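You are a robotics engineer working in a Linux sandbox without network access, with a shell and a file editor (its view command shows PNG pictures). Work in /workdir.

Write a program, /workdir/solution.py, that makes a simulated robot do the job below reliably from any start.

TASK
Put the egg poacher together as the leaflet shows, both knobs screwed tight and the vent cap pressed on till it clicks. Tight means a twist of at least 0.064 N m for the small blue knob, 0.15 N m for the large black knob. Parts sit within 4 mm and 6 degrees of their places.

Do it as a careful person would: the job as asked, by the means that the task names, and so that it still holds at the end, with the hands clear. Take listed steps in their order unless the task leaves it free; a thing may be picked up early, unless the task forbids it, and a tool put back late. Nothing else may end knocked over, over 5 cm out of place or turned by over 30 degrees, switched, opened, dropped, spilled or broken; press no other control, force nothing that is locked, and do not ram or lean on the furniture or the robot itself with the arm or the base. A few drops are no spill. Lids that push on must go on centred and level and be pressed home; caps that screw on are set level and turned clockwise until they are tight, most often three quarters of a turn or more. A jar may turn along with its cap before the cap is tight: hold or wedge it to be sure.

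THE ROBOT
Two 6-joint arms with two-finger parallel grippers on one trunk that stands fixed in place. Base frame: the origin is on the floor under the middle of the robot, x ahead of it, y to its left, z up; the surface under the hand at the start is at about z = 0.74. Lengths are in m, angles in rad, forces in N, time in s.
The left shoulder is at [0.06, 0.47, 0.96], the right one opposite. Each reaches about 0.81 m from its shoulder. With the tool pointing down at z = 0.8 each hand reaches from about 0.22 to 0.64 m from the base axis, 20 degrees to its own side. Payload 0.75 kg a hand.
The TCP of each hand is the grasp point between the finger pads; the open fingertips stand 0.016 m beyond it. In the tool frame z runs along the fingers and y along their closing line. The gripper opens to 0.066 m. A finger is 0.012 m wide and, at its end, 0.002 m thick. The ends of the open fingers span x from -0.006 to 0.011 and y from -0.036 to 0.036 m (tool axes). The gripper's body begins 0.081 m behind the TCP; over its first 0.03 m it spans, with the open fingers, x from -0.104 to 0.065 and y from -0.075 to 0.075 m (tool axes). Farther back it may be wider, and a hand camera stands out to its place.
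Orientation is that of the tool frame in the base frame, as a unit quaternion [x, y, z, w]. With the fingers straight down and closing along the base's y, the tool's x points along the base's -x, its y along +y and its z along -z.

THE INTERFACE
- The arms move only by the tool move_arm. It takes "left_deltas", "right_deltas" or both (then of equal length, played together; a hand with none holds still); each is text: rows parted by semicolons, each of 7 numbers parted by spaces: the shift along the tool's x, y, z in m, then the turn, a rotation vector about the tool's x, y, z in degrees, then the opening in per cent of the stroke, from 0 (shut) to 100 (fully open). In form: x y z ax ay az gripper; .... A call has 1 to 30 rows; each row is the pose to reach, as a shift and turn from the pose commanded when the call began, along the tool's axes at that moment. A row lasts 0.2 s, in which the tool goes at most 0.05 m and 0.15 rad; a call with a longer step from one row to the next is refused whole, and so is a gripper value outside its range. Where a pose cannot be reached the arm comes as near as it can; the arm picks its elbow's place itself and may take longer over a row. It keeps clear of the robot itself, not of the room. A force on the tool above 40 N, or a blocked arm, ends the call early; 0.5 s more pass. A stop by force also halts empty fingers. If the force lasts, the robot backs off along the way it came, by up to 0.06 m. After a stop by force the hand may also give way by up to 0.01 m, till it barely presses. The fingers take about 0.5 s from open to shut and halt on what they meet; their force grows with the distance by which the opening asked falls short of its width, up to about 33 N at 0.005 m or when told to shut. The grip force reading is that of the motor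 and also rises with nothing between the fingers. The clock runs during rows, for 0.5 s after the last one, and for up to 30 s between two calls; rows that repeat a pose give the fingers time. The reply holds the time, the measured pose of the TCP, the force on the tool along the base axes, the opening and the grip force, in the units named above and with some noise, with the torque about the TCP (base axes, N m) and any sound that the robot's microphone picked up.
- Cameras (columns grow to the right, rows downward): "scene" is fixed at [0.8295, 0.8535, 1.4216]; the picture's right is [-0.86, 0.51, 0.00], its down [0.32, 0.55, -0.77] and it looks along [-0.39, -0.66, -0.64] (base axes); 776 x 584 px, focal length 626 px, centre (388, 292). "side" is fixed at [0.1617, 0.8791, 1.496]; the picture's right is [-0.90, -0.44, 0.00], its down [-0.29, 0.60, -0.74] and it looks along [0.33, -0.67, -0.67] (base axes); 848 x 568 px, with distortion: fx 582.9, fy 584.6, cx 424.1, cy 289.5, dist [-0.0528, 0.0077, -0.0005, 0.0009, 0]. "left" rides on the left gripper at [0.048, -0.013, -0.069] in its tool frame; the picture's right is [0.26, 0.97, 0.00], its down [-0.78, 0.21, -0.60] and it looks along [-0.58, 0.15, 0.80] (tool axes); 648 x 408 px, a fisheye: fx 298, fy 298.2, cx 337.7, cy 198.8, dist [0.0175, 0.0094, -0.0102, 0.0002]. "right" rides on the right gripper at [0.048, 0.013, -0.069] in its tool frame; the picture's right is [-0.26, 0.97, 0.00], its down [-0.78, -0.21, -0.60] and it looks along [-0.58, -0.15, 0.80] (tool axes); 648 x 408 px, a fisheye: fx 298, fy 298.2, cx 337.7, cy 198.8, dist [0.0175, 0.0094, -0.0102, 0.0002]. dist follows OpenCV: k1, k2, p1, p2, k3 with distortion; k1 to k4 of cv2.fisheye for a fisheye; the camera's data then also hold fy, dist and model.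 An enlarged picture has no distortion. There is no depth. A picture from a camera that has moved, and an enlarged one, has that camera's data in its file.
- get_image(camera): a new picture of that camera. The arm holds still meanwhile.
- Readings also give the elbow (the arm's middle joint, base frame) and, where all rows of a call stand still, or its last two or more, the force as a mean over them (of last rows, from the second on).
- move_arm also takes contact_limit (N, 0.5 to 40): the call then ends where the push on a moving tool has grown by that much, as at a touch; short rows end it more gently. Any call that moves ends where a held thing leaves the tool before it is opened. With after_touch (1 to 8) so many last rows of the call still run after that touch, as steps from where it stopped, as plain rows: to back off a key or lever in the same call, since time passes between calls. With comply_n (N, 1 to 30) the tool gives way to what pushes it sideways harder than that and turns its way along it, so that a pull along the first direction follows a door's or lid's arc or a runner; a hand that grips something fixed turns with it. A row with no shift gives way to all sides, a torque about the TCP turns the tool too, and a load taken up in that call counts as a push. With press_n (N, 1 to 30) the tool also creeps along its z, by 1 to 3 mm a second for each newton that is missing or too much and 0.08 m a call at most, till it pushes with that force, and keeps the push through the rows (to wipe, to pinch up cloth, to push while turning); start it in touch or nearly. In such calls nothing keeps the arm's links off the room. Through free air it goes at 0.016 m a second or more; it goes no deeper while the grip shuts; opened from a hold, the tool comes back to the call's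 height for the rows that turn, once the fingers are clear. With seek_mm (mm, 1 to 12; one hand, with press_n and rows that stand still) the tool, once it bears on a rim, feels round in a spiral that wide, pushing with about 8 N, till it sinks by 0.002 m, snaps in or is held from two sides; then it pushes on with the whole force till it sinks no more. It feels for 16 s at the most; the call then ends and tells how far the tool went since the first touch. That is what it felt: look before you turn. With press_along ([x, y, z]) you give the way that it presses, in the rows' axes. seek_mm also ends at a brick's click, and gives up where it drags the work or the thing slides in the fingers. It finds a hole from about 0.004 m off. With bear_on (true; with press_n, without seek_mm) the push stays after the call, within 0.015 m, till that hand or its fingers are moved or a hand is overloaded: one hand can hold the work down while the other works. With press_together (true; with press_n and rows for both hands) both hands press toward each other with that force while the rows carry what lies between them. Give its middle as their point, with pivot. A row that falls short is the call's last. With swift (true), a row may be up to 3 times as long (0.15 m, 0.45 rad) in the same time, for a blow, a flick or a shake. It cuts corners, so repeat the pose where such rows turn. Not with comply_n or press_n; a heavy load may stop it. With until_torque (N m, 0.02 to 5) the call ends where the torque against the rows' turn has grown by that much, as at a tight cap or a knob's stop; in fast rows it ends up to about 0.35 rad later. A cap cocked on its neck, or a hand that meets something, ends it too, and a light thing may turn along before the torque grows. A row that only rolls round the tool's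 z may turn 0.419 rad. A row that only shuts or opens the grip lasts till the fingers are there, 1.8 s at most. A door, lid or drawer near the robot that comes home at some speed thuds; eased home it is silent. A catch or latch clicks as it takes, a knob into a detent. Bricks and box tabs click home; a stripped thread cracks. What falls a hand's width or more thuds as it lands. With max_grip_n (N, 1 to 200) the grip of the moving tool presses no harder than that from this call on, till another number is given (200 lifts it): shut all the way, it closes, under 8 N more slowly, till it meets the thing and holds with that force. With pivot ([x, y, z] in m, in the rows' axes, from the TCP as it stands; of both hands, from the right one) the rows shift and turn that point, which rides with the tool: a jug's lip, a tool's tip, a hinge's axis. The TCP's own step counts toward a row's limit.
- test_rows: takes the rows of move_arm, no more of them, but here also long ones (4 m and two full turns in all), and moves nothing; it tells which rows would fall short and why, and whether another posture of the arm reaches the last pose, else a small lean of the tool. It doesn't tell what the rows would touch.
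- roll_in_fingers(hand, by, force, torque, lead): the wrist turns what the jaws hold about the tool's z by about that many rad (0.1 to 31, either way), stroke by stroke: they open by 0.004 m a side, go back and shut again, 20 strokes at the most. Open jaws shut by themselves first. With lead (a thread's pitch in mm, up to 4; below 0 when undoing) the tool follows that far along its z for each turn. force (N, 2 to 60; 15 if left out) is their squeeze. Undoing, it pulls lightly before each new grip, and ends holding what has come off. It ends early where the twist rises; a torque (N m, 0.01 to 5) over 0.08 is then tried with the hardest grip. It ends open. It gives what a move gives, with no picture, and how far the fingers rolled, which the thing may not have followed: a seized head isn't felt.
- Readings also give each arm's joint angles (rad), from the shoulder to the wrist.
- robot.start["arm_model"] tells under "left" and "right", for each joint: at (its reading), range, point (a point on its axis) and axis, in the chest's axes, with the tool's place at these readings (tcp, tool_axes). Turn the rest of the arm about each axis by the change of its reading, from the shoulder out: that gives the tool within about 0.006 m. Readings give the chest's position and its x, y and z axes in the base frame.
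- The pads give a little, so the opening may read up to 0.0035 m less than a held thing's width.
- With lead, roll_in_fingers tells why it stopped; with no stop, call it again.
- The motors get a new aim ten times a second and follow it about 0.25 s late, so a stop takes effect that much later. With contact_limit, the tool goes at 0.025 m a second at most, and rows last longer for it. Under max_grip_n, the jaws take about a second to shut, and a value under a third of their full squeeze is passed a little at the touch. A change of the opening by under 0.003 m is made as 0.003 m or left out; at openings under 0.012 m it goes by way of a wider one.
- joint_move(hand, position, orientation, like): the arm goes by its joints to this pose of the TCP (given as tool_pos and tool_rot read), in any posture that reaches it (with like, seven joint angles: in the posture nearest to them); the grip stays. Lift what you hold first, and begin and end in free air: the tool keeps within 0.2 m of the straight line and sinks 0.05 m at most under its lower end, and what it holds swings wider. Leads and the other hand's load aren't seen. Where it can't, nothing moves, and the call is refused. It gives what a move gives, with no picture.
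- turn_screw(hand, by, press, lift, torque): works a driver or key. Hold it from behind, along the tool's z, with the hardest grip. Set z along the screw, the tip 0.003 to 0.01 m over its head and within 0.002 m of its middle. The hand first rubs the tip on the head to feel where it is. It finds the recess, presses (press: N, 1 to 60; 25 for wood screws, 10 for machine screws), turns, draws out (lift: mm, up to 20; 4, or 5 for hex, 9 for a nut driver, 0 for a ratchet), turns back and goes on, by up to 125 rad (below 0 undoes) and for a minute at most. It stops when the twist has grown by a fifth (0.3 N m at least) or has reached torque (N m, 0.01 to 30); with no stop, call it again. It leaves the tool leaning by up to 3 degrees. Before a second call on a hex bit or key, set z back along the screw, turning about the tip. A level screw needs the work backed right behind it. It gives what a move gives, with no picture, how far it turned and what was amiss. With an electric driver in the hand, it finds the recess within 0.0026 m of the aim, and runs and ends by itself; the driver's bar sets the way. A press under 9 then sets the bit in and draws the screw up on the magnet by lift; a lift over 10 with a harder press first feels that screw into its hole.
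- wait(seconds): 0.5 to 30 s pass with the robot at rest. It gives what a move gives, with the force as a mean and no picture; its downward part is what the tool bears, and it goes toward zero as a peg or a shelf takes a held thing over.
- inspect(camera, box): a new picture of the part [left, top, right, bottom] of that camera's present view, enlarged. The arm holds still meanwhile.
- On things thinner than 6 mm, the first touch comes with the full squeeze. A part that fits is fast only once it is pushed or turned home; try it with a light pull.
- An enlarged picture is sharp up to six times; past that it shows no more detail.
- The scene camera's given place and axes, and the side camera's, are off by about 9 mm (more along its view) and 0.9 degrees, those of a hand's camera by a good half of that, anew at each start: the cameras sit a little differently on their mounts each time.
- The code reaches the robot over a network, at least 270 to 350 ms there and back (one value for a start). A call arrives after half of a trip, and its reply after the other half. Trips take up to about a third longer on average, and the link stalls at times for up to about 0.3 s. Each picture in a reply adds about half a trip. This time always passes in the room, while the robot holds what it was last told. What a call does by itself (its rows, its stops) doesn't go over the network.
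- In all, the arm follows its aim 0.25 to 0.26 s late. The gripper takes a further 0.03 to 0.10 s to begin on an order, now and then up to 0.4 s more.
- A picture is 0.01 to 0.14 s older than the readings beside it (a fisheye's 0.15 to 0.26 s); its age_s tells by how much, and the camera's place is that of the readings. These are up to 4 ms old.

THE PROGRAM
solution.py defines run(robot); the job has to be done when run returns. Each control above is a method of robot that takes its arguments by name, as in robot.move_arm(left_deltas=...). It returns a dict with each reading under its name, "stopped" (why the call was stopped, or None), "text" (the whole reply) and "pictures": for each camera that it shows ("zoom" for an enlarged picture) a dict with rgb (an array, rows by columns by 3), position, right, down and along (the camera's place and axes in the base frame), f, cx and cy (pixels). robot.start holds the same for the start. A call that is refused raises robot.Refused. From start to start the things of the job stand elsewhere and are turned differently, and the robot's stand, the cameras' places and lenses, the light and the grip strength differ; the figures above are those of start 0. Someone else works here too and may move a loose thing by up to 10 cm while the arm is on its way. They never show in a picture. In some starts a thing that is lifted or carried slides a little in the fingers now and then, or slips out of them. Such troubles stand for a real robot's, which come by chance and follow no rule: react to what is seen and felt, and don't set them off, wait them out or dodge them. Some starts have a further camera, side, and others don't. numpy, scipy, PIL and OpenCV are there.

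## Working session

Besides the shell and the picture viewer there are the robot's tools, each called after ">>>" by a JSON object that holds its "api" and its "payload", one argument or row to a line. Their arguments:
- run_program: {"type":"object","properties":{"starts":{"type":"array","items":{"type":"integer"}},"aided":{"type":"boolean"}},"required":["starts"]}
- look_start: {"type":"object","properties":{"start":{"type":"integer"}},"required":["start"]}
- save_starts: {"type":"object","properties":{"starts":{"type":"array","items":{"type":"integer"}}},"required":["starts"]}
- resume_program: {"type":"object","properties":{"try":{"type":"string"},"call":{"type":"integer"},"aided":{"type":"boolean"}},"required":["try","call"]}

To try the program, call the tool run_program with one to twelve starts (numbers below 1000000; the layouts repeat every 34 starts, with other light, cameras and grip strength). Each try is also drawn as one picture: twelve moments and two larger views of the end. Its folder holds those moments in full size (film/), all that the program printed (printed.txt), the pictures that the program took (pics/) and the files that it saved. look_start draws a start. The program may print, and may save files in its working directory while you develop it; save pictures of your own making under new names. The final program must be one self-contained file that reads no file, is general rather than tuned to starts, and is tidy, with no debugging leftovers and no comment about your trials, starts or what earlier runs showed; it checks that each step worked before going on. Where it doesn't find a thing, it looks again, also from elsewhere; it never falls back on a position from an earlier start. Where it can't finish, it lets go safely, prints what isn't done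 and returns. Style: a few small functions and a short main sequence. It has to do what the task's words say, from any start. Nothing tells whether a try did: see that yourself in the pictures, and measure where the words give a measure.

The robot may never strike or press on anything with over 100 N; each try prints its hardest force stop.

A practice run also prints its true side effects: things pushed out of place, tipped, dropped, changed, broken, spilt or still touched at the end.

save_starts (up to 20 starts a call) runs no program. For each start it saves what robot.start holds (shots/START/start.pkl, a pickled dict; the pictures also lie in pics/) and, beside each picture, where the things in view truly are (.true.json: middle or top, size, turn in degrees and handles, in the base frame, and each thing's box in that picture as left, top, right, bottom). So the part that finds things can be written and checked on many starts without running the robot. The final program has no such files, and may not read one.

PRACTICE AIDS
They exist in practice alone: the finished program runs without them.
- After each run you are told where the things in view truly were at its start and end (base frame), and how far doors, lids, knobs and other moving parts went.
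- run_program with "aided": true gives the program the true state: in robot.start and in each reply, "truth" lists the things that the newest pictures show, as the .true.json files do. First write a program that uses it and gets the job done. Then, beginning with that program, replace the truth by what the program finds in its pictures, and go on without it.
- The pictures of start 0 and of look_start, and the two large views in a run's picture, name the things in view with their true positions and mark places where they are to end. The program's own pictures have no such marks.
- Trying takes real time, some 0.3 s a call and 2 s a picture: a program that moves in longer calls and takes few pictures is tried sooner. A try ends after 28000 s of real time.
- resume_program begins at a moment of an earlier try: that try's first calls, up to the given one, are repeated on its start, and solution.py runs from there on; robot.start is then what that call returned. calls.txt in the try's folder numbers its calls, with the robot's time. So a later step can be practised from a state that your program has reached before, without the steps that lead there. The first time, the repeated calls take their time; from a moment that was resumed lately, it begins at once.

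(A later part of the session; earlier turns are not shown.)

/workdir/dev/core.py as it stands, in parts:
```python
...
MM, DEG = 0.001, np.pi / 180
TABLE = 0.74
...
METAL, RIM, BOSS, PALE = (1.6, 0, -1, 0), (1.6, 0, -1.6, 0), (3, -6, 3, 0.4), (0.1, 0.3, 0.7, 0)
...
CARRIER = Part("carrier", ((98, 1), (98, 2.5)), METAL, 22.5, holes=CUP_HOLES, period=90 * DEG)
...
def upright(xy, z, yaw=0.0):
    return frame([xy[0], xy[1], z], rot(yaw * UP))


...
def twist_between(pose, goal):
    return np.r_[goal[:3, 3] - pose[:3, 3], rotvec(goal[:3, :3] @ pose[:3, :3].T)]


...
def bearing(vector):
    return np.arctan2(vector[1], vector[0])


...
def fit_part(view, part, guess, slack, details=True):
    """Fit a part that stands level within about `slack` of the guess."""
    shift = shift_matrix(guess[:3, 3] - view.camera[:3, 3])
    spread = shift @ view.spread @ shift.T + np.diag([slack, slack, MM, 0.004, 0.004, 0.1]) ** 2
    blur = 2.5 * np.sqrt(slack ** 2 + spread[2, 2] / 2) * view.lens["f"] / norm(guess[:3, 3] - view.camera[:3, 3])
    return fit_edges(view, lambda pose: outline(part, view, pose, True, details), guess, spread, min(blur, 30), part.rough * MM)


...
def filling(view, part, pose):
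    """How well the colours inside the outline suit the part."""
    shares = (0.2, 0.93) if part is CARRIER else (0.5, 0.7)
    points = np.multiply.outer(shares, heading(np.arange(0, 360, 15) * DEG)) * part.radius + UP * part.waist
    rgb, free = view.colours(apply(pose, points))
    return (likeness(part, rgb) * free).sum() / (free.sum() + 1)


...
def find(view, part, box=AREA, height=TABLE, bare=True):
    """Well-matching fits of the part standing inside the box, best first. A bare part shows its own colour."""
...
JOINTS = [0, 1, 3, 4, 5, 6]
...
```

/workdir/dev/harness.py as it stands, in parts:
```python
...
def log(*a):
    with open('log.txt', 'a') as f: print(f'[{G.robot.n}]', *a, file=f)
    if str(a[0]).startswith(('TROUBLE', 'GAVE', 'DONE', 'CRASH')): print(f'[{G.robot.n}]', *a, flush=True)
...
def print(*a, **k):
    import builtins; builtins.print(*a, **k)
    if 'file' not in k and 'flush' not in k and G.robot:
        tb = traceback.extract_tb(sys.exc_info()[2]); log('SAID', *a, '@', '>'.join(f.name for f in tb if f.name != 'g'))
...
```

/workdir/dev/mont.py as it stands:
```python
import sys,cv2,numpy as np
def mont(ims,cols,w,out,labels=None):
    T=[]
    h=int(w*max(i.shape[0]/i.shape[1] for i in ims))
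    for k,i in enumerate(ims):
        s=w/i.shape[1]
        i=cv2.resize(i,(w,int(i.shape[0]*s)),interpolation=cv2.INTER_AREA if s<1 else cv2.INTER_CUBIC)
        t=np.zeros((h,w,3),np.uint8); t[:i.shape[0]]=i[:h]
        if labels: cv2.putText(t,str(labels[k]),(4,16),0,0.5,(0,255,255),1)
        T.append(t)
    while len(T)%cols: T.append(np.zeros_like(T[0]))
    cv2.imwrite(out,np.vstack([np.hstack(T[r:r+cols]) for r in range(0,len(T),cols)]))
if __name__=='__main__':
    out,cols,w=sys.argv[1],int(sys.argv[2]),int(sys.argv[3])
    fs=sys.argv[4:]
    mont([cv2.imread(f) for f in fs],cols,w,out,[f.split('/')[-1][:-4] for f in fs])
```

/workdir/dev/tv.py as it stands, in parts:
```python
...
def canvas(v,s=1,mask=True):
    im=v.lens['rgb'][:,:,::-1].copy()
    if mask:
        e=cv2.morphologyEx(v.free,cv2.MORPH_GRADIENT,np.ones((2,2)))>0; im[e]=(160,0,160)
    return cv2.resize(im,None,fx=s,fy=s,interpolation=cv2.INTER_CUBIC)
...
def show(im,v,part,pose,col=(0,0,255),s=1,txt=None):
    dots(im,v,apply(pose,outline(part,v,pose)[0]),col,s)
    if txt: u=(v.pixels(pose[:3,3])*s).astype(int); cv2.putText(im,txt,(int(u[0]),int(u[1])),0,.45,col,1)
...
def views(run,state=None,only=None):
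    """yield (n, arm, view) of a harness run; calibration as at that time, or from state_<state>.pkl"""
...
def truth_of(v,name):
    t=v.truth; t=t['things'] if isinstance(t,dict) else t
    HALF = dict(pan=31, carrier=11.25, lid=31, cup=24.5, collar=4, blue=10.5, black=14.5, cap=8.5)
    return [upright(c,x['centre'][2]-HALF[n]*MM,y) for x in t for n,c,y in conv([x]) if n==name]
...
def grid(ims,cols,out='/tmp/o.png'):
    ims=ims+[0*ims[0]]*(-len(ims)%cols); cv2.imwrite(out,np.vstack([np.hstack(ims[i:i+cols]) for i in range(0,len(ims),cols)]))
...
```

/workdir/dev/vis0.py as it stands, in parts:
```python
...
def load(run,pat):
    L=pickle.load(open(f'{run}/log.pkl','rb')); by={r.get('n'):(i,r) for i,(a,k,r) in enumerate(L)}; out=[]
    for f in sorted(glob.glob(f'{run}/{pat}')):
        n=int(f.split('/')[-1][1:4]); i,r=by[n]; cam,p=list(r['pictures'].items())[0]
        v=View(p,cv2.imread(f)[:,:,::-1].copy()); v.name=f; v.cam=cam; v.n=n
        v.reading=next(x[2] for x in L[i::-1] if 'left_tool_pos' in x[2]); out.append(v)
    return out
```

View /tmp/o.png

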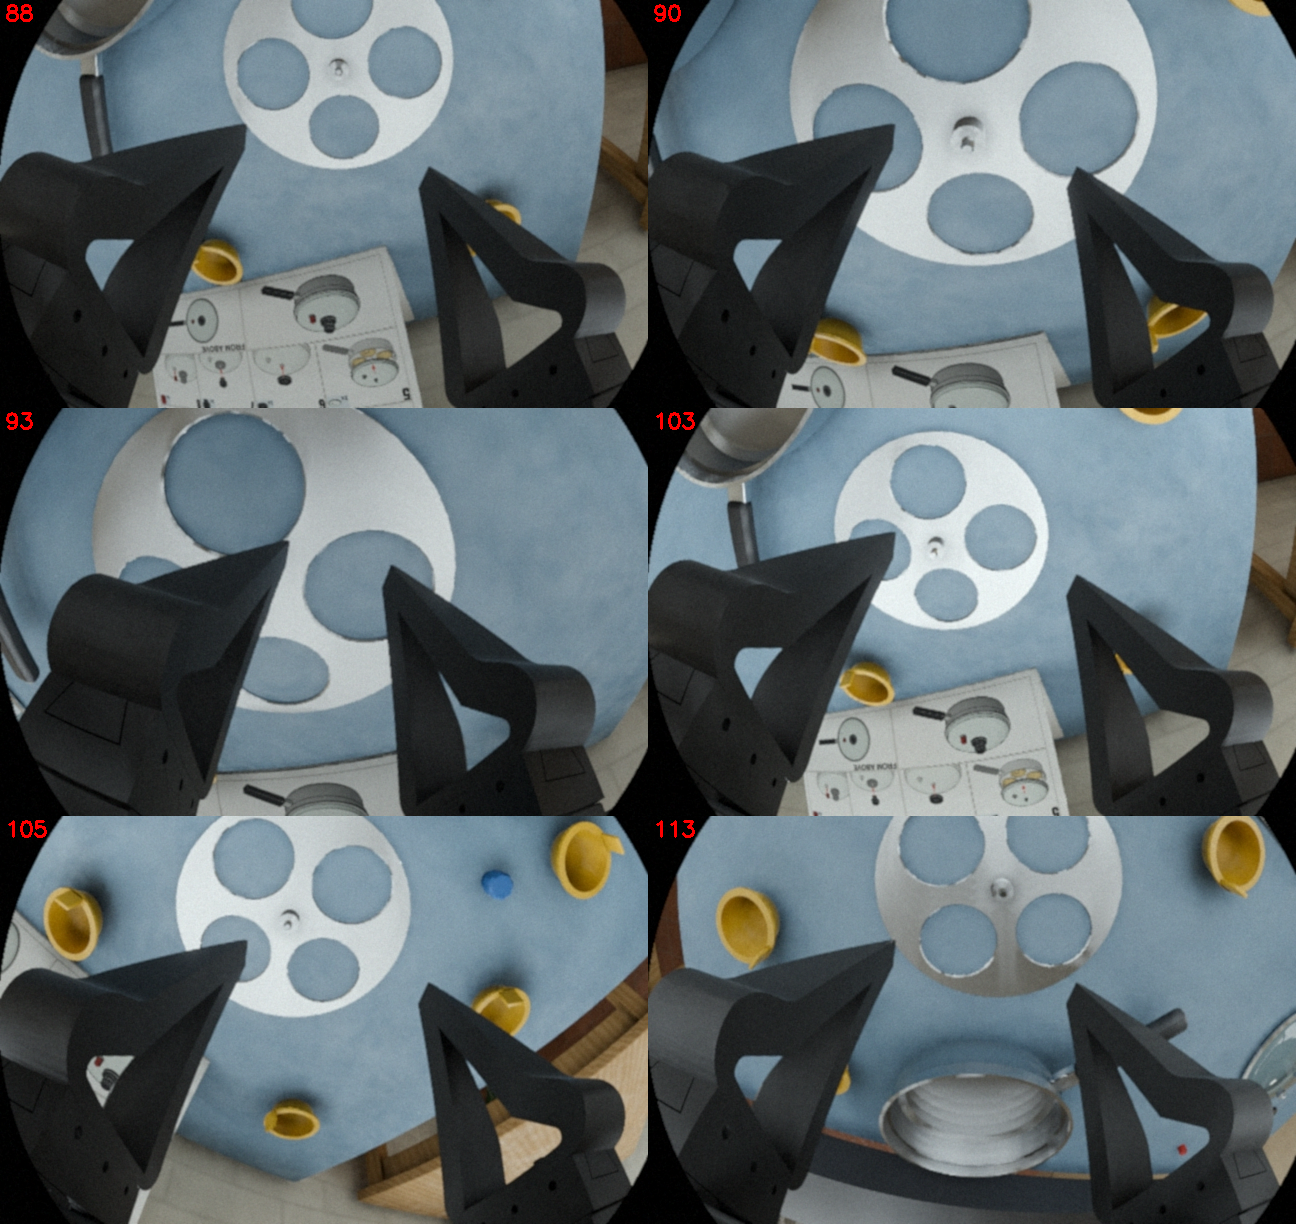

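```bash
cd /workdir; export OMP_NUM_THREADS=1; cat > /tmp/t.py <<'EOF'
import sys; sys.path.insert(0,'dev')
from tv import *
ims=[]
for n,a,v in views('runs/022_start191',only=[105,113,126]):
    T=truth_of(v,'carrier')[0]; g=upright(T[:2,3]+[-.005,-.002],TABLE,bearing(T[:,0]))
    im=canvas(v,1,False); show(im,v,CARRIER,g,(0,255,0))
    f=fit_part(v,CARRIER,g,6*MM); show(im,v,CARRIER,f.pose,(0,0,255)); print(n,f.match,f.shown,twist_between(T,f.pose)*1000,np.sqrt(np.diag(v.spread))*1000,[ (x.match,(x.xy-T[:2,3])*1000) for x in find(v,CARRIER,T[:2,3]+np.array([[-.03],[.03]]))], filling(v,CARRIER,g))
    for s in (10,15): f=fit_part(v,CARRIER,g,s*MM); print('  ',f.match,twist_between(T,f.pose)*1000)
    ims.append(im)
    if n==113:
        lv=np.clip((v.rgb@np.float32(METAL[:3])-0.6)*255+128,0,255).astype(np.uint8); ims.append(cv2.cvtColor(lv,cv2.COLOR_GRAY2BGR))
grid(ims,2)
EOF
python3 /tmp/t.py
```

```text
105 0.46065667635019114 0.8060344827586207 [  1.6  -8.1  10.2  -3.8 -12.3   4.3] [ 4.7  4.5  1.1  5.3  5.  11. ] [(np.float64(0.43637876369449724), array([ 1.7, -8.1]))] 0.8876802271062677
   0.4941030733536978 [  1.6  -8.2  10.6  -5.1 -12.5   4.6]
   0.4693363891729807 [  1.6  -8.2  10.4  -3.8 -11.9   4.8]
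113 0.35306160682141313 0.7543103448275862 [  2.6 -10.8   8.4  -5.7   5.9  -9.3] [ 4.1  5.4  1.1  5.5  5.5 11. ] [] 0.8675840468633742
   0.35173515992413756 [  2.8 -10.7   8.8  -4.7   5.6  -9.1]
   0.345357816297818 [  2.7 -10.8   8.5  -4.5   6.8  -9.3]
126 0.15220273322660108 0.7586206896551724 [  5.6 -14.4   2.   -1.    3.2  13.1] [ 4.1  5.5  1.1  5.1  5.2 11. ] [] 0.5771666935511998
   0.124438214250724 [  6.2 -16.3   4.9  -1.8   7.9 -12.3]
   0.13442450929245142 [  6.5 -16.3   5.4  -1.6   9.3  -8.6]
```

View /tmp/o.png

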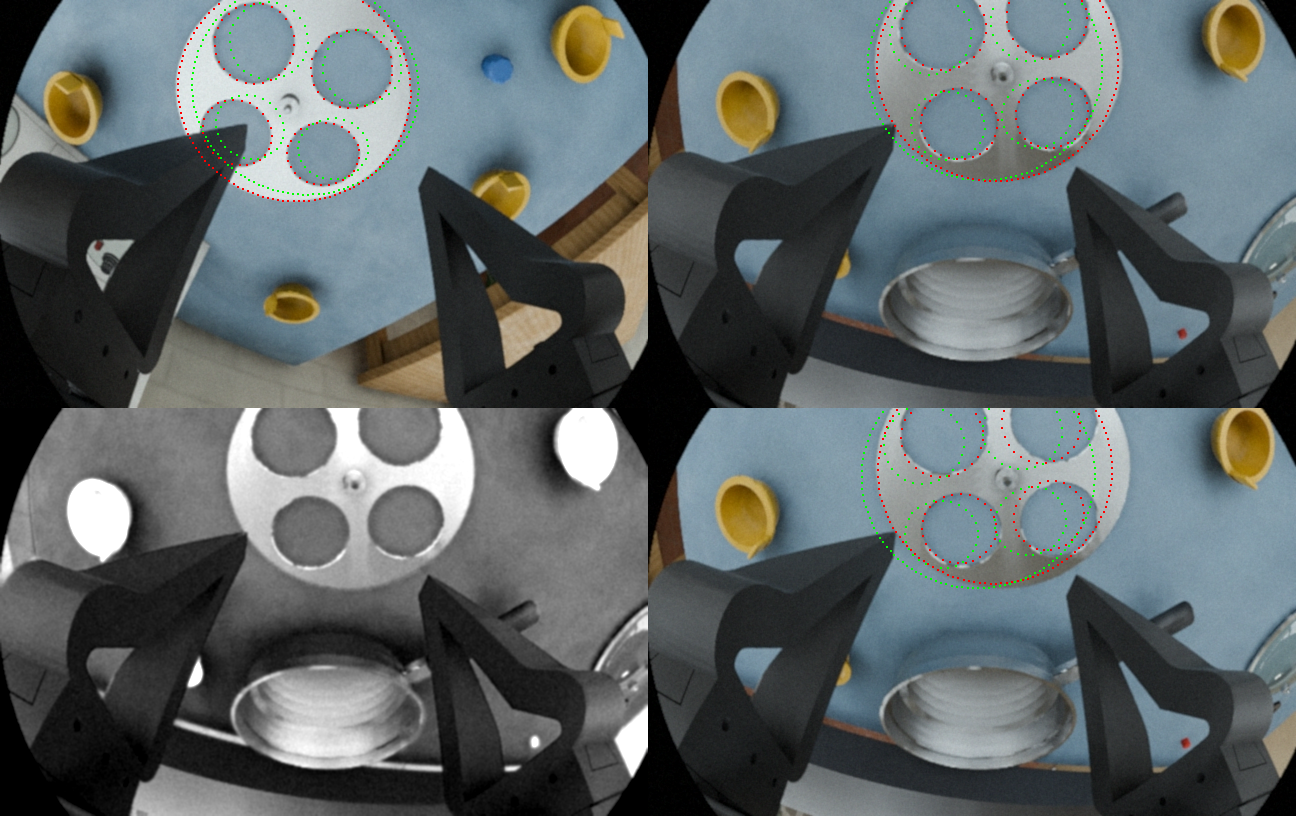

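```bash
cd /workdir; export OMP_NUM_THREADS=1; cat > /tmp/t.py <<'EOF'
import sys; sys.path.insert(0,'dev')
from tv import *
run='runs/022_start191'
L=pickle.load(open(f'{run}/log.pkl','rb')); R={r.get('n'):r for _,k,r in L if isinstance(r,dict)}
for n,a,v in views(run,only=range(84,160)):
    T=truth_of(v,'carrier'); 
    m=R[n-1]; q=np.array(m['left_joint angles'])[JOINTS]
    s=''
    if T:
        T=T[0]; v.spread=v.spread+np.diag([.005,.005,.012,.02,.02,.02])**2
        f=fit_part(v,CARRIER,upright(T[:2,3]+[-.005,-.002],TABLE,bearing(T[:,0])),6*MM); s='m %.2f %s'%(f.match,twist_between(T,f.pose)*1000)
    print(n,'q',' '.join('%.2f'%x for x in v.q),'dq',(v.q-q)*1000,'age %.2f'%v.lens.get('age_s',0),s)
print(R[104]['text'][:900])
EOF
python3 /tmp/t.py
```

```text
84 q 1.11 0.73 0.75 0.01 1.62 2.35 dq [  0.5  10.2 -16.9  -2.2   6.6   2.5] age 0.21 m 0.75 [-9.8 -0.3  1.2 -0.1  7.8 -7. ]
86 q 1.12 0.37 1.36 0.02 1.37 0.58 dq [-1.6 -1.3  2.7  0.6 -1.8 -3.7] age 0.19 m 0.78 [-8.7  1.4  1.2 -3.1  4.8 -4.5]
88 q 0.61 0.78 0.84 0.02 1.48 0.02 dq [-1.9  2.7 -4.3 -0.8  2.1 -1.6] age 0.19 m 0.73 [-8.4  1.2 -0.5 -1.9  2.1 -4.2]
90 q 0.61 0.89 1.03 0.02 1.18 0.03 dq [-1.1  2.2 -0.2  0.4 -1.  -1.1] age 0.22 m 0.07 [ 10.1 -17.9   2.3 -10.9  -6.1  -1.8]
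93 q 0.62 0.96 0.94 0.01 1.20 0.05 dq [ 0.1  1.  -1.  -0.3 -0.2  0.6] age 0.21 m 0.57 [-8.6  1.3 -0.4 -0.8  0.4  0.5]
103 q 0.63 0.72 0.98 0.02 1.40 0.03 dq [-1.  -0.8 -0.2 -0.6 -0.2  0.7] age 0.22 m 0.72 [-8.5  0.8  0.3 -2.3  1.7 -0.7]
105 q 0.70 1.01 0.43 0.02 1.68 1.28 dq [ 0.6  5.6 -5.5 -0.5  5.3  5.8] age 0.19 m 0.70 [  1.2  -8.   11.6 -23.1 -21.5  -0.4]
107 q 0.64 1.10 0.32 0.01 1.72 -1.22 dq [ -2.5  37.4 -46.7  -1.1  16.1  -4.3] age 0.19 m 0.65 [-5.3 -1.8 -5.6  0.5  5.6  0.9]
109 q 1.15 0.62 0.91 0.01 1.54 2.16 dq [ 1.6  3.1 -5.7 -1.7  2.1  5.3] age 0.21 m 0.69 [-11.   -1.    2.1  -1.1   7.    0.3]
111 q 1.12 0.36 1.37 0.01 1.37 0.57 dq [-1.4 -1.8  2.9 -1.2 -0.8 -2.8] age 0.22 m 0.69 [-8.8  0.8  1.8  3.5  3.6  7.1]
113 q 0.67 1.03 0.39 0.01 1.62 -2.33 dq [  0.   32.5 -59.9  -2.8  32.3  -2.6] age 0.21 m 0.61 [  3.5  -9.9  13.4 -27.4 -31.3  -2.4]
116 q 0.67 1.08 0.34 0.01 1.70 0.03 dq [-1.  -1.2 -6.8 -0.7  7.6  3.6] age 0.21 m 0.71 [-2.8 -3.9  2.5 -2.6  1.6 -1.4]
118 q 0.70 1.04 0.31 0.01 1.73 1.29 dq [ 1.2  5.7 -7.1  0.   2.8  0.8] age 0.19 m 0.75 [-1.5 -5.7  3.2 -6.  -0.1 -1. ]
120 q 0.64 0.99 0.43 0.01 1.67 -1.22 dq [ -2.9  16.1 -31.9  -0.8  16.1  -4.5] age 0.19 m 0.72 [-5.5 -2.3 -0.  -6.3 -3.  -1.2]
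122 q 1.15 0.64 0.91 0.01 1.54 2.16 dq [ 1.5  3.9 -7.6 -0.3  2.4  5.3] age 0.21 m 0.70 [-11.1  -1.   -0.1  -0.4   8.3   0.2]
124 q 1.12 0.36 1.37 0.01 1.37 0.56 dq [-0.9 -0.3  2.2  0.4 -2.5 -2.8] age 0.20 m 0.70 [-7.7 -0.1  0.8  5.1  2.3  0.7]
126 q 0.67 1.09 0.27 0.01 1.67 -2.33 dq [  -1.4   57.8 -105.8   -2.    54.2   -4.5] age 0.20 m 0.63 [ 10.6 -16.   21.5 -46.3 -50.3  -1.4]
129 q 0.67 1.00 0.40 0.01 1.67 0.04 dq [ -0.5   7.6  16.3   0.2 -14.7   0.3] age 0.20 m 0.72 [-7.8  0.1 -5.4  5.3 12.4  0.1]
131 q 0.71 1.05 0.41 0.02 1.67 1.29 dq [  2.3   6.2 -16.8  -0.8   7.3   3. ] age 0.21 m 0.73 [-5.9 -2.3  1.  -2.7  3.3  1.4]
133 q 0.64 0.98 0.46 0.01 1.66 -1.22 dq [ -2.1  17.3 -32.3  -2.   16.1  -6.9] age 0.20 m 0.69 [-6.2 -1.9  0.4 -5.5 -1.4  1.8]
135 q 1.15 0.66 0.87 0.01 1.57 2.16 dq [ 2.8  5.1 -8.5 -0.8  2.4  5. ] age 0.21 m 0.69 [-11.3  -1.6   1.1   1.1   8.1  -5.1]
137 q 1.12 0.37 1.36 0.01 1.37 0.56 dq [-1.5 -1.7  2.2  0.5 -1.1 -1.2] age 0.19 m 0.72 [-8.5  0.6  1.7  7.   3.   2.4]
139 q 0.68 1.05 0.36 0.01 1.63 -2.32 dq [  0.3  40.2 -61.5  -1.5  38.2  -6.2] age 0.20 m 0.64 [  5.5 -12.1  16.  -30.4 -38.6  -4.6]
142 q 0.67 1.09 0.32 0.02 1.71 0.03 dq [-1.9  3.2 -6.9 -0.5  5.6  4.1] age 0.21 m 0.72 [-2.5 -4.3  1.4  0.5  1.3 -2.2]
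144 q 0.70 1.05 0.35 0.01 1.71 1.29 dq [  1.3   6.  -14.6  -0.4   7.6   3. ] age 0.21 m 0.71 [-4.7 -3.4  1.1 -0.4  4.6  1.4]
146 q 0.64 1.00 0.39 0.01 1.68 -1.21 dq [ -2.1  16.  -27.5   0.2  16.1  -4.7] age 0.20 m 0.71 [-5.3 -2.6  0.8 -5.9 -4.9 -1.7]
148 q 1.15 0.66 0.86 0.01 1.57 2.16 dq [ 1.3  5.7 -9.4 -2.   3.4  4.6] age 0.20 m 0.71 [-11.2  -1.4   1.2   0.3   6.3   3. ]
150 q 1.11 0.36 1.37 0.01 1.37 0.56 dq [-0.2 -0.6  3.9  0.7 -0.8 -2. ] age 0.20 m 0.71 [-9.   0.3  1.7  5.9  5.8  8.4]
152 q 0.68 1.07 0.30 0.01 1.66 -2.32 dq [ -0.2  53.1 -90.3  -2.1  48.7  -2.8] age 0.20 m 0.62 [  7.7 -13.8  18.2 -37.4 -43.8   1.2]
155 q 0.67 1.07 0.39 0.02 1.68 0.03 dq [-0.3  2.5 -1.5 -0.6  1.2  2.7] age 0.22 m 0.69 [-4.9 -1.9  0.2 -1.9  0.6 -1.2]
157 q 0.70 0.97 0.46 0.01 1.66 1.29 dq [ 1.5  1.6 -3.3 -1.   0.   2.5] age 0.21 m 0.73 [-7.4 -1.1  0.  -1.6  3.6  0.3]
159 q 0.64 1.11 0.23 0.02 1.78 -1.22 dq [ -2.3  52.1 -95.1  -0.9  54.1  -2.5] age 0.20 m 0.70 [-2.1 -4.7 -0.1 -3.4 -1.1 -1.4]
time_s: 193.6
left_tool_pos: [0.5082, 0.0876, 0.912]
left_tool_rot: [-0.285, 0.958, -0.018, 0.003]
left_force: [-10.1, 9.1, -2.2]
left_ft_torque: [-0.11, -0.07, -0.01]
left_opening: 0.0658
left_grip_force: 0.2
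left_joint angles: [0.702, 1.004, 0.0, 0.433, 0.016, 1.672, 1.279]
left_elbow: [0.278, 0.2863, 1.0709]
right_tool_pos: [0.3264, -0.4508, 0.9976]
right_tool_rot: [0.018, 0.994, -0.007, -0.106]
right_force: [-1.0, -0.8, 0.3]
right_ft_torque: [0.05, -0.01, -0.04]
right_opening: 0.0659
right_grip_force: 0.0
right_joint angles: [0.068, -0.136, 0.0, 1.95, 0.005, 1.541, 0.103]
right_elbow: [0.078, -0.4689, 1.2651]
left joints allow a turn about the tool's z of: [4.189, -1.745]
chest position: [-0.0001, 0.0, 0.9599]
chest axes: [[1.0, 0.0, 0.0], [0.0, 1.0, 0.0], [0.0, 0.0, 1.0]]
```

```bash
cd /workdir; f(){ sed 's/  */ /g' runs/022_start$1/log.txt | awk -F'[][]' -v a=$2 -v b=$3 '$2>=a && $2<=b' | grep -v "checkpoint\|bear" | cut -c1-${4:-165}; }; grep -n "lid\|SKEW" runs/022_start174/log.txt | grep -v "bear\|FASTENED\|END" | sed 's/  */ /g' | cut -c1-150 | head -60
```

```text
7:[29] lid err [-2. 5.1 -0.4] yaw -0
110:[226] SKEW believed -0.9 true -1 pan err [ 5.6 -0.9 0.1] yaw -0 votes 0.93 5.42
204:[375] sight r lid slack 30 True m 0.68 s 0.74 err [-0.9 4.5 0.5] yaw -0 votes 3.40
205:[377] sight r lid slack 5 True m 0.58 s 0.69 err [-1.8 4.3 -0.5] yaw -0 votes 4.30
206:[379] sight r lid slack 2 True m 0.45 s 0.63 err [-1.3 4.4 -0. ] yaw -0 votes 5.14
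207:[385] load r lid open 13.4 m 0.00 s 0.00 change [-0. 0. 0. 0. 0. 0.] err [ 0.7 5.4 -0.7] yaw 1
208:[385] PICKED right lid lean 0
209:[388] load r lid open 13.4 m 0.00 s 0.00 change [ 0. 0. 0. -0. 0. -0.] err [-1.6 1.2 -3.4] yaw 0
210:[392] load r lid open 13.4 m 0.00 s 0.00 change [ 0. 0. -0. 0. 0. -0.] err [-0.8 1.4 -3.5] yaw 0
211:[396] OFFERED lid believed [-0.1 -0.2 11.2] TRUE off seat [-1.3 0.8 13. ] tilt 1 yaw -152
216:[403] sight r lid slack 3 True m 0.48 s 0.73 err [-2.4 2.5 -2.4] yaw -0 votes 0.91
218:[403] INSTALLED lid TRUE off seat [-0.3 -0.2 0. ] tilt 0 yaw -152 t 799
219:[403] checkpoint lid8
226:[416] sight r lid slack 3 True m 0.44 s 0.48 err [-2. 2.2 -3. ] yaw -0 votes 1.24
228:[421] sight r lid slack 3 True m 0.50 s 0.49 err [-1.9 2.7 -2.6] yaw 0 votes 1.56
238:[438] sight r lid slack 3 True m 0.59 s 0.53 err [-2.5 2. -2.3] yaw 2 votes 0.11
247:[455] sight r lid slack 3 True m 0.29 s 0.39 err [-4.6 1.5 -0.3] yaw 2 votes 0.11
250:[458] sight r lid slack 3 False m 0.19 s 0.37 err [-3.7 1.7 -0.3] yaw 2 votes 0.11
261:[472] sight r lid slack 3 True m 0.24 s 0.39 err [-2.4 2.6 -2. ] yaw 2 votes 0.20
264:[474] sight r lid slack 3 True m 0.45 s 0.36 err [-4.5 -1.9 0.7] yaw 5 votes 0.20
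272:[480] sight r lid slack 3 True m 0.38 s 0.55 err [-4.7 3.4 -1.2] yaw 2 votes 0.49
286:[541] sight r lid slack 6 True m 0.45 s 0.72 err [-3.4 1.2 -1.1] yaw -1 votes 0.53
288:[541] sight r lid slack 3 True m 0.47 s 0.72 err [-3.4 1.2 -1.3] yaw -1 votes 1.08
290:[543] sight r lid slack 6 True m 0.49 s 0.74 err [-3.5 2.1 -2.5] yaw -0 votes 1.92
292:[543] sight r lid slack 3 True m 0.48 s 0.74 err [-3.5 2.1 -2.4] yaw -0 votes 2.76
294:[543] SKEW believed 6.3 true -145 pan err [-2.2 1.5 -2.5] yaw -151 votes 0.03 2.76
295:[545] sight r lid slack 3 True m 0.32 s 0.55 err [-4.4 1.4 -1.7] yaw -0 votes 3.25
300:[562] sight r lid slack 6 True m 0.46 s 0.72 err [-2.8 2. -1.7] yaw -1 votes 0.66
302:[562] sight r lid slack 3 True m 0.45 s 0.72 err [-2.8 1.9 -1.6] yaw -1 votes 1.31
304:[564] sight r lid slack 6 True m 0.54 s 0.73 err [-3. 2.4 -2.5] yaw -1 votes 2.27
306:[564] sight r lid slack 3 True m 0.51 s 0.73 err [-3. 2.5 -2.4] yaw -1 votes 3.25
308:[564] SKEW believed 1.9 true -149 pan err [-3.8 0.9 -2.5] yaw -151 votes 0.01 3.25
317:[578] sight r lid slack 3 True m 0.64 s 0.45 err [-1.8 2.1 -2.5] yaw -1 votes 3.25
321:[583] sight r lid slack 3 True m 0.68 s 0.42 err [-2. 2.6 -2.6] yaw -1 votes 3.21
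333:[600] sight r lid slack 3 True m 0.37 s 0.57 err [-2. 2.1 -1.3] yaw 0 votes 0.02
```

```bash
cd /workdir; grep "sight . pan\|DRAGGED\|SKEW\|SAID" runs/022_start174/log.txt | sed 's/  */ /g' | cut -c1-120 | awk -F'[][]' '$2>=200 && $2<=410'; cat > /tmp/l.sh <<'EOF'
# l.sh run from to [width] [exclude]
sed 's/  */ /g; s/\[ /[/g' /workdir/runs/$1/log.txt | awk -F'[][]' -v a=$2 -v b=$3 '$2>=a && $2<=b' | grep -v "checkpoint\|${5:-XXXX}" | cut -c1-${4:-165}
EOF
```

```text
[224] sight l pan slack 6 True m 0.91 s 0.86 err [ 4.8 -0.8 -0. ] yaw 6 votes 0.02
[224] sight l pan slack 3 True m 0.91 s 0.86 err [ 4.8 -0.7 -0. ] yaw 6 votes 0.02
[226] sight l pan slack 6 True m 0.90 s 0.86 err [ 5.6 -0.9 0.1] yaw -0 votes 0.47
[226] sight l pan slack 3 True m 0.90 s 0.86 err [ 5.6 -0.9 0.1] yaw -0 votes 0.93
[226] SKEW believed -0.9 true -1 pan err [ 5.6 -0.9 0.1] yaw -0 votes 0.93 5.42
[240] sight l pan slack 3 True m 0.90 s 0.41 err [ 5.6 -0.9 0.4] yaw -0 votes 1.60
[242] sight l pan slack 3 True m 0.87 s 0.33 err [ 5.6 -0.9 0.4] yaw -158 votes 2.24
[256] sight l pan slack 3 True m 0.88 s 0.47 err [ 5.4 -1.1 0.5] yaw -158 votes 0.02
[269] sight l pan slack 3 True m 0.94 s 0.36 err [ 6.1 -0.9 0.5] yaw -158 votes 0.06
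[274] sight l pan slack 3 True m 0.88 s 0.33 err [ 6.1 -1. 0.6] yaw -158 votes 0.06
[292] sight l pan slack 3 True m 0.90 s 0.48 err [ 6. -1.2 0.5] yaw -162 votes 0.33
[309] sight l pan slack 3 True m 0.76 s 0.30 err [ 5.3 -1.9 -0.2] yaw -153 votes 0.33
[314] sight l pan slack 3 True m 0.82 s 0.28 err [5.1 0.7 0.2] yaw -150 votes 0.33
[336] sight l pan slack 3 True m 0.66 s 0.49 err [ 5.7 -0.7 0.4] yaw -150 votes 0.02
[350] sight l pan slack 3 True m 0.84 s 0.38 err [ 5.8 -0.1 -0.1] yaw -150 votes 0.02
[352] sight l pan slack 3 True m 0.80 s 0.38 err [ 5.8 -0.3 -0.1] yaw -150 votes 0.02
[368] sight l pan slack 3 True m 0.74 s 0.60 err [ 5.3 -0.4 0.2] yaw -151 votes 0.02
[371] sight r pan slack 6 True m 0.70 s 0.69 err [-1.8 2.7 -1.5] yaw -151 votes 0.02
[373] sight r pan slack 6 True m 0.80 s 0.76 err [-2.5 3.1 -1.4] yaw -151 votes -0.19
[403] sight r pan slack 3 False m 0.00 s 0.00 err [-2. 3. 0.] yaw -151 votes 0.02
```

```bash
cd /workdir; grep "INSTALLED\|SAID\|FELL\|FASTENED\|PICKED\|SET ASIDE" runs/022_start202/log.txt | sed 's/  */ /g' | cut -c1-150; cat /tmp/cy.sh
```

```text
[53] PICKED left carrier lean 0
[71] INSTALLED carrier TRUE off seat [ 0.9 -1.8 -0.2] tilt 0 yaw -1 t 139
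[82] PICKED left blue knob lean 0
[110] INSTALLED blue knob TRUE off seat [0. 0. 6.2] tilt 0 t 216
[172] FASTENED carrier [-1.1 0.2 -0.2] tilt 0 yaw -1 ; blue [0. 0. 1.2] tilt 0 ; pan [325.1 36.8]
[176] SAID Trying again, as the cup is not as it was. @ persist>assemble>install>fetch>pick>must_see
[196] PICKED left cup lean 1
[220] INSTALLED cup TRUE off seat [-0.9 -0.2 1.2] tilt 0 yaw 0 t 481
[233] PICKED left cup lean 0
[257] INSTALLED cup TRUE off seat [-0.8 0.1 1.2] tilt 0 yaw 1 t 540
[273] SAID Trying again, as the cup is not in the hand. @ persist>assemble>install>fetch>pick>close_on>check_grip
[273] FELL cup [675.3 593.2 740. ] err [-44.7 -14.8 0.5] yaw -3
[300] PICKED left cup lean 11
[373] INSTALLED cup TRUE off seat [ 0.6 -1.4 1.2] tilt 0 yaw 2 t 764
[387] PICKED left cup lean 4
[409] INSTALLED cup TRUE off seat [-0.4 0.4 1.2] tilt 0 yaw 0 t 822
[426] PICKED right lid lean 0
[427] SAID Trying again, as the right arm was stopped: stopped in row 4 (right hand): the held thing left the tool; the commanded pose is now the meas
[427] FELL lid [ 475.5 -157.6 740. ] err [9.5 3.4 0. ] yaw 0
[451] PICKED right lid lean 1
[467] INSTALLED lid TRUE off seat [1.4 0.1 0. ] tilt 0 yaw 4 t 915
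[480] PICKED right collar lean 4
[503] INSTALLED collar TRUE off seat [ 0. -1. 0.] tilt 0 t 986
[515] PICKED right black knob lean 1
[543] INSTALLED black knob TRUE off seat [0. 0. 5.5] tilt 0 t 1066
[637] FASTENED carrier [ 0.4 0.1 -0.2] tilt 0 yaw -2 ; collar [0. 0. 0.] tilt 0 ; black [0. 0. 0.5] tilt 0 ; cup [ 1.4 -0.6 0.2] tilt 0 yaw -2 ; blue 
[651] PICKED right vent cap lean 1
[671] INSTALLED vent cap TRUE off seat [-0.3 -0.5 0. ] tilt 0 t 1370
[685] SAID The egg poacher is put together. @ 
python3 /tmp/cy.py "$@" | awk '{k=$3" "$4" "$5" "$6" "$7" "$8" "$9" "$10" "$11; for(i=1;i<=NF;i++) if($i=="lid") k=k" "$(i+1); if(k!=p)print; p=k}' | sed 's/ t\[0, 0, 0, 0\]//; s/move_arm//; s/get_image/img/; s/\.0//g' | cut -c1-130
```

```bash
cd /workdir; bash /tmp/cy.sh 022_start202 370 689 | head -40; bash /tmp/l.sh 022_start202 452 467 150
```

```text
370  pan -25 car -3 cups [0, 1, 2] t[0, 0, 0] z[1, 1, 1] lid -106 t0 z-56 xy[ 144.9 -194.8]
388  pan -25 car -3 cups [0, 1, 0, 2] z[1, 1, 50, 1] lid -106 t0 z-56 xy[ 144.9 -194.8]
452  pan -25 car -3 cups [0, 1, 0, 2] z[0, 0, 0, 0] lid 0 t1 z33 xy[-1.1 -0.8]
455  pan -25 car -3 cups [0, 1, 0, 2] z[0, 0, 0, 0] lid -1 t1 z11 xy[-0.1 -0.8]
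458  pan -25 car -3 cups [0, 1, 0, 2] z[0, 0, 0, 0] lid 0 t1 z7 xy[ 0.9 -0.8]
459  pan -25 car -3 cups [0, 1, 0, 2] z[0, 0, 0, 0] lid -1 t1 z5 xy[ 0.9 -0.8]
460  pan -25 car -3 cups [0, 1, 0, 2] z[0, 0, 0, 0] lid 0 t1 z5 xy[0.9 0.2]
461  pan -25 car -3 cups [0, 1, -1, 2] z[0, 0, 0, 0] lid -1 t1 z2 xy[0.9 1.2]
463  pan -26 car -2 cups [-1, 0, -1, 1] z[0, 0, 0, 0] lid 4 t0 z0 xy[1.4 0.1]
497  pan -25 car -3 cups [0, -1, -14, 2] z[0, 0, 0, 0] lid -20 t0 z0 xy[0.9 0.2]
528  pan -25 car -3 cups [0, -1, -14, 2] z[0, 0, 0, 0] lid -21 t0 z0 xy[1.9 0.2]
580  pan -26 car -2 cups [0, -1, -14, 2] z[0, 0, 0, 0] lid -20 t0 z0 xy[1.4 0.1]
585  pan -26 car -2 cups [0, -1, -14, 2] z[0, 0, 0, 0] lid -21 t0 z1 xy[-0.6 -0.9]
600  pan -26 car -2 cups [0, -1, -14, 2] z[0, 0, 0, 0] lid -20 t0 z0 xy[-0.6 -0.9]
607  pan -26 car -2 cups [0, -1, -15, 2] z[0, 0, 0, 0] lid -20 t0 z0 xy[ 0.4 -0.9]
622  pan -26 car -2 cups [0, -1, -14, 2] z[0, 0, 0, 0] lid 1 t1 z2 xy[1.4 1.1]
623  pan -26 car -2 cups [-1, -2, -15, 2] z[0, 0, 0, 0] lid 1 t0 z0 xy[1.4 2.1]
630  pan -26 car -2 cups [-1, -2, -15, 2] z[0, 0, 0, 0] lid 2 t0 z0 xy[1.4 0.1]
665  pan -26 car -2 cups [-1, -2, -15, 2] z[0, 0, 0, 0] lid 0 t0 z0 xy[2.4 0.1]
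[454] load r lid open 13.4 m 0.00 s 0.00 change [-0. 0. 0. 0. 0. 0.] err [3.8 -1.9 3.6] yaw 1
[456] load r lid open 13.4 m 0.00 s 0.00 change [0. 0. 0. 0. -0. 0.] err [3.3 -2.3 3.7] yaw 2
[460] OFFERED lid believed [0.7 -0.1 8.4] TRUE off seat [0.9 0.2 5. ] tilt 1 yaw 0
[462] descended bel [-0. -0.7 3.6] TRUE off seat [0.9 -0.8 0. ] tilt 0 yaw -1 F [-8. -16. -3.] op 13.4
[462] DOWN bel [-0. -0.7 3.6] TRUE off seat [0.9 -0.8 0. ] tilt 0 yaw -1 F [-8. -16. -3.] op 13.4
[463] bear 2 bel [0.1 -0.5 3. ] TRUE off seat [1.4 0.1 0. ] tilt 0 yaw 4 F [-5. -10. -3.] op 13.1
[464] released bel [-0. -0.8 3.2] TRUE off seat [1.4 0.1 0. ] tilt 0 yaw 4 F [-6. -11. -2.] op 39.2
[467] sight r lid slack 3 True m 0.42 s 0.68 err [3.6 -2.4 -0.6] yaw -2 votes 0.02
[467] sight r pan slack 3 False m 0.00 s 0.00 err [3.5 -1.2 0. ] yaw 2 votes 0.02
[467] INSTALLED lid TRUE off seat [1.4 0.1 0. ] tilt 0 yaw 4 t 915
```

```bash
cd /workdir; bash /tmp/l.sh 022_start202 490 503 150; for s in 170 172 174 175 180 181 193; do echo $s; grep -A9 "OFFERED collar" runs/022_start$s/log.txt | grep "OFFERED\|stir\|DOWN" | sed 's/  */ /g; s/\[ /[/g' | cut -c1-130;  grep "INSTALLED lid" runs/022_start$s/log.txt | cut -c1-100; grep -m1 "SKEW" <(tac runs/022_start$s/log.txt | tac | awk '/INSTALLED black/{f=1} f') | cut -c1-50; done
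```

```text
[495] descended bel [-0.6 0.5 -1.3] TRUE off seat [1. 1. 0.] tilt 0 F [-9. -14. 0.] op 47.5
[496] bear 4 bel [-0.5 0.4 -1.4] TRUE off seat [1. 0. 0.] tilt 0 F [9. 13. 14.] op 47.5
[497] stir 0.004 bel [0.5 -0.8 -1.5] TRUE off seat [0. 0. 0.] tilt 0 F [9. 16. 13.] op 47.4
[498] bear 4 bel [0.4 -0.9 -1.6] TRUE off seat [0. -1. 0.] tilt 0 F [8. 16. 14.] op 47.4
[498] DOWN bel [0.4 -0.9 -1.6] TRUE off seat [0. -1. 0.] tilt 0 F [8. 16. 14.] op 47.4
[499] bear 2 bel [0.5 -1. -1.5] TRUE off seat [0. -1. 0.] tilt 0 F [9. 15. 12.] op 47.4
[500] released bel [0.2 -1.2 0. ] TRUE off seat [0. -1. 0.] tilt 0 F [-6. -11. -2.] op 65.9
[503] sight r collar slack 3 True m 0.83 s 1.00 err [3. -1.8 -0.5] 
[503] sight r lid slack 3 True m 0.46 s 0.61 err [2.7 -2.8 -1.1] yaw 0 votes 0.43
[503] INSTALLED collar TRUE off seat [0. -1. 0.] tilt 0 t 986
170
[396] OFFERED collar believed [0.7 2.1 22.7] TRUE off seat [1. 2. 23.] tilt 0
[405] stir 0.004 bel [1.8 1.6 0.2] TRUE off seat [0. 0. 0.] tilt 0 F [-2. -4. 8.] op 48.7
[406] DOWN bel [1.6 1.2 0.2] TRUE off seat [0. 0. 0.] tilt 0 F [-6. -14. 7.] op 48.7
[371] INSTALLED lid TRUE off seat [-2.2  0.6  0. ] tilt 0 yaw 1 t 703
[512] SKEW believed -3.3 true -1 pan err [ 0.3 -4.
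172
[405] OFFERED collar believed [-1.3 -1.7 21.4] TRUE off seat [-1. -2. 21.] tilt 0
[413] stir 0.004 bel [0.2 -0.8 0.4] TRUE off seat [0. -1. 0.] tilt 0 F [-6. -12. 4.] op 49.0
[414] DOWN bel [0.3 -0.4 0.4] TRUE off seat [0. -1. 0.] tilt 0 F [4. 4. 10.] op 49.0
[383] INSTALLED lid TRUE off seat [1.4 0.1 0. ] tilt 0 yaw 0 t 739
[531] SKEW believed -0.4 true 1 pan err [-2.9 -0.5
174
[425] OFFERED collar believed [-0.8 -0.3 17. ] TRUE off seat [-1. -1. 16.] tilt 0
[432] stir 0.004 bel [1. 1.5 0.8] TRUE off seat [0. 0. 0.] tilt 0 F [-3. -4. 4.] op 48.8
[433] DOWN bel [1.5 2.1 0.7] TRUE off seat [0. 0. 0.] tilt 0 F [-0. 0. 9.] op 48.8
[403] INSTALLED lid TRUE off seat [-0.3 -0.2  0. ] tilt 0 yaw -152 t 799
[543] SKEW believed 6.3 true -145 pan err [-2.2  1
175
[460] OFFERED collar believed [-0.3 -2.9 20.9] TRUE off seat [-2. -3. 21.] tilt 0
[468] stir 0.004 bel [2.6 1. -0.6] TRUE off seat [0. 1. 0.] tilt 0 F [5. 7. 10.] op 47.6
[469] DOWN bel [2.6 1.1 -0.6] TRUE off seat [0. 1. 0.] tilt 0 F [-3. -5. 5.] op 47.6
[439] INSTALLED lid TRUE off seat [-0.9  0.6  0. ] tilt 0 yaw 3 t 830
[580] SKEW believed 5.1 true 5 pan err [ 1.1 -0.7 
180
[468] OFFERED collar believed [-0.1 -1. 17.8] TRUE off seat [-1. -2. 17.] tilt 0
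[475] stir 0.004 bel [0.7 0.8 0.5] TRUE off seat [-1. 0. 0.] tilt 0 F [-1. -4. 4.] op 48.1
[476] DOWN bel [0.6 0.7 0.5] TRUE off seat [0. 0. 0.] tilt 0 F [-3. -6. 7.] op 48.1
[446] INSTALLED lid TRUE off seat [-1.3 -1.4  0. ] tilt 0 yaw 1 t 852
[602] SKEW believed -0.1 true 1 pan err [ 6.4 -5. 
181
[434] OFFERED collar believed [0. 0.3 21.4] TRUE off seat [-2. 0. 21.] tilt 1
[442] stir 0.004 bel [0.9 0.7 -0.2] TRUE off seat [-1. 0. 0.] tilt 1 F [5. 8. 14.] op 47.4
[443] DOWN bel [0.5 -0. -0.3] TRUE off seat [0. 0. 0.] tilt 0 F [-5. -9. 7.] op 47.4
[411] INSTALLED lid TRUE off seat [-1.6 -1.9  0. ] tilt 0 yaw 1 t 830
[564] SKEW believed -2.5 true -1 pan err [ 0.3 -0.
193
[495] OFFERED collar believed [0.3 -0.3 20.3] TRUE off seat [-1. 0. 21.] tilt 1
[504] stir 0.004 bel [2. 1.4 1.4] TRUE off seat [0. 0. 1.] tilt 1 F [1. 5. 1.] op 48.6
[505] DOWN bel [1.9 1.3 1. ] TRUE off seat [0. 0. 1.] tilt 1 F [-5. -13. 4.] op 48.6
[475] INSTALLED lid TRUE off seat [ 0.6 -1.4  0. ] tilt 0 yaw -1 t 924
[633] SKEW believed 2.8 true 4 pan err [ 1.1 -0.9 
```

```bash
cd /workdir; for s in 170 172 174 175 180 181 193; do echo $s; a=$(grep "OFFERED lid" runs/022_start$s/log.txt | tail -1 | awk -F'[][]' '{print $2}');  b=$(grep "INSTALLED black" runs/022_start$s/log.txt | tail -1 | awk -F'[][]' '{print $2}'); bash /tmp/cy.sh 022_start$s $((a-3)) $b | cut -c1-4,20-200 | sed 's/z\[[^]]*\]//' | tail -7; done
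```

```text
170
364 cups [0, 0, 0, 1]  lid -1 t1 z12 xy[0.8 0.6]
365 cups [0, 0, 0, 1]  lid 0 t1 z10 xy[0.8 2.6]
367 cups [0, 0, 0, 1]  lid 1 t0 z1 xy[-1.2  0.6]
402 cups [0, 0, 0, 2]  lid 1 t0 z0 xy[-1.2  1.6]
405 cups [0, 0, 0, 3]  lid 0 t0 z0 xy[-0.2  1.6]
434 cups [0, 0, 0, 3]  lid -1 t0 z0 xy[0.8 1.6]
437 cups [0, 0, 0, 3]  lid -2 t0 z0 xy[-0.2  1.6]
172
373  cups [1, 0, 1, 1]  lid 0 t0 z13 xy[0.4 1.1]
410  cups [1, 0, 0, 1]  lid 0 t0 z0 xy[1.4 1.1]
416  cups [1, 0, 0, 0]  lid 0 t0 z0 xy[-1.6  1.1]
442  cups [2, 0, 0, 0]  lid 0 t0 z0 xy[-2.6 -0.9]
445  cups [2, 0, 0, 1]  lid 0 t0 z0 xy[0.4 2.1]
174
393  cups [-1, 0, 1, -1]  lid -152 t1 z13 xy[-0.3  2.8]
395  cups [-1, 0, 1, -1]  lid -151 t1 z11 xy[-1.3 -0.2]
396  cups [-1, 0, 1, -1]  lid -152 t1 z13 xy[-1.3  0.8]
397  cups [-1, 0, 1, -1]  lid -151 t1 z11 xy[-0.3  2.8]
398  cups [-1, 0, 1, -1]  lid -152 t1 z8 xy[0.7 1.8]
431  cups [-1, 0, 0, -1]  lid -152 t0 z0 xy[0.7 0.8]
469  cups [-1, 0, 0, -1]  lid -153 t0 z0 xy[-0.3 -0.2]
175
429  cups [0, 0, 0, 1]  lid 2 t1 z13 xy[0.1 1.6]
432  cups [0, 0, 0, 1]  lid 3 t1 z12 xy[-2.9 -2.4]
433  cups [0, 0, 0, 0]  lid 2 t1 z8 xy[-1.9  1.6]
436  cups [0, 0, 0, 0]  lid 3 t0 z0 xy[-0.9  0.6]
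468  cups [-2, 0, -1, 0]  lid 3 t0 z0 xy[0.1 0.6]
503  cups [-3, 0, 0, 0]  lid 1 t0 z0 xy[0.1 1.6]
506  cups [-3, 0, -1, 0]  lid 1 t0 z0 xy[0.1 1.6]
180
438 cups [0, 0, 0, -3]  lid 0 t1 z9 xy[-0.3 -2.4]
439 cups [0, 0, 0, -3]  lid 1 t1 z12 xy[-0.3 -3.4]
440 cups [0, 0, 0, -3] t[0, 1, 0, 0]  lid 0 t0 z7 xy[-0.3 -4.4]
442 cups [0, 0, 0, -3]  lid 1 t0 z1 xy[-1.3 -1.4]
475 cups [-1, 0, 0, -3]  lid 0 t0 z0 xy[-1.3 -0.4]
477 cups [0, 0, 1, -2]  lid 0 t0 z0 xy[ 1.7 -0.4]
478 cups [-1, 0, 1, -3]  lid 0 t0 z0 xy[ 0.7 -1.4]
181
400  cups [2, 1, -1, 1]  lid 1 t2 z15 xy[0.4 2.1]
401  cups [2, 1, -1, 1]  lid 0 t2 z9 xy[-1.6 -1.9]
402  cups [2, 1, -1, 1]  lid 1 t2 z8 xy[-1.6 -0.9]
442  cups [1, 0, -2, 0]  lid 0 t0 z0 xy[-0.1  1.2]
472  cups [2, 1, -2, 0]  lid 0 t0 z1 xy[-0.1 -0.8]
478  cups [2, 1, -2, 0]  lid -1 t0 z0 xy[1.9 0.2]
481  cups [2, 1, -2, 0]  lid -2 t0 z0 xy[ 0.9 -1.8]
193
465 cups [0, 1, -1, 0]  lid -1 t2 z10 xy[-0.4 -1.4]
504 cups [0, 2, -2, 0]  lid 0 t0 z0 xy[ 0.8 -2.4]
556 cups [0, 2, -2, 0]  lid 1 t1 z4 xy[-1.2  1.6]
557 cups [0, 2, -2, 0]  lid 0 t1 z4 xy[-2.2 -0.4]
558 cups [0, 2, -2, 1]  lid 0 t1 z2 xy[-0.2  1.6]
563 cups [0, 2, -2, 1]  lid -1 t0 z0 xy[0.8 0.6]
566 cups [0, 2, -2, 1]  lid 0 t0 z0 xy[0.8 1.6]
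```

```bash
cd /workdir; export OMP_NUM_THREADS=1; grep -n "SAID\|FELL" runs/022_start183/log.txt | head -4 | cut -c1-200; n=$(grep -m1 "SAID" runs/022_start183/log.txt | awk -F'[][]' '{print $2}'); bash /tmp/l.sh 022_start183 $((n-8)) $((n+48)) 140; ls runs/022_start183/i0*.png | awk -v n=$n -F'i0|.png' '$2>=n-4 && $2<n+45{printf "%s ",$2}'; echo;  grep -n "SAID\|FELL" runs/022_start171/log.txt | head -8 | cut -c1-220
```

```text
154:[305] SAID Trying again, as the left arm was stopped: stopped in row 28 (left hand): the held thing left the tool; the commanded pose is now the measured one. @ persist>assemble>install>set_in>off
155:[305] FELL cup [337.8 -16.7 762.5] err [ -0.2   5.3 -13. ] yaw -3 TILT 37
161:[343] SAID Trying again, as the cup is nowhere in sight. @ persist>recover>search
165:[380] SAID Trying again, as the cup is nowhere in sight. @ persist>recover>search
[297] sight l cup slack 2 True m 0.73 s 0.83 err [6. 1.2 1.4] yaw 0 votes 2.30
[303] load l cup open 2.7 m 0.84/0.85/0.86/0.87 s 0.71 change [-1.4 -0.4 0.1 0.1 0.1 -0.3] err [5.8 1.2 0.3] yaw 0
[303] PICKED left cup lean 1
[305] ! stopped in row 28 (left hand): the held thing left the tool; the commanded pose is now the measured one
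[305] SAID Trying again, as the left arm was stopped: stopped in row 28 (left hand): the held thing left the tool; the commanded pose is now
[305] FELL cup [337.8 -16.7 762.5] err [-0.2 5.3 -13. ] yaw -3 TILT 37
[306] bear 2 err [-0.2 4.9 46.9] yaw -2 TILT 37
[307] released err [-0.2 5.1 45.2] yaw -2 TILT 37
[339] sight r cup slack 130 False m 0.52 s 0.38 err [-0.2 5.3 -13. ] yaw -3 TILT 37 votes 0.02
[341] sight r cup slack 130 False m 0.67 s 0.76 err [-0.2 5.3 -13. ] yaw -3 TILT 37 votes 0.02
[343] sight r cup slack 130 False m 0.86 s 0.66 err [-0.2 5.3 -13. ] yaw -3 TILT 37 votes 0.02
[343] SAID Trying again, as the cup is nowhere in sight. @ persist>recover>search
303 310 312 314 316 318 320 322 325 327 329 331 333 335 337 339 341 343 347 349 
171:[312] SAID Trying again, as the left arm was stopped: stopped in row 26 (left hand): the held thing left the tool; the commanded pose is now the measured one. @ persist>assemble>install>set_in>offer>carry>travel>move
172:[312] FELL cup [337.2  -9.9 762.5] err [-2.8  0.1 -1. ] yaw -0
255:[504] SAID Trying again, as the right arm was stopped: stopped in row 27 (right hand): the held thing left the tool; the commanded pose is now the measured one. @ persist>assemble>install>set_in>offer>carry>travel>mo
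256:[504] FELL collar [328.5  42.  842. ] err [-14.5  37.    2. ] TILT 10
266:[558] SAID Trying again, as the collar is not in the hand. @ persist>assemble>install>fetch>pick>close_on>check_grip
267:[558] FELL collar [338.2   2.4 740. ] err [ -5.8   1.4 -99. ] TILT 10
282:[615] SAID Trying again, as the collar is nowhere in sight. @ persist>recover>search
295:[670] SAID Trying again, as the collar is nowhere in sight. @ persist>recover>search
```

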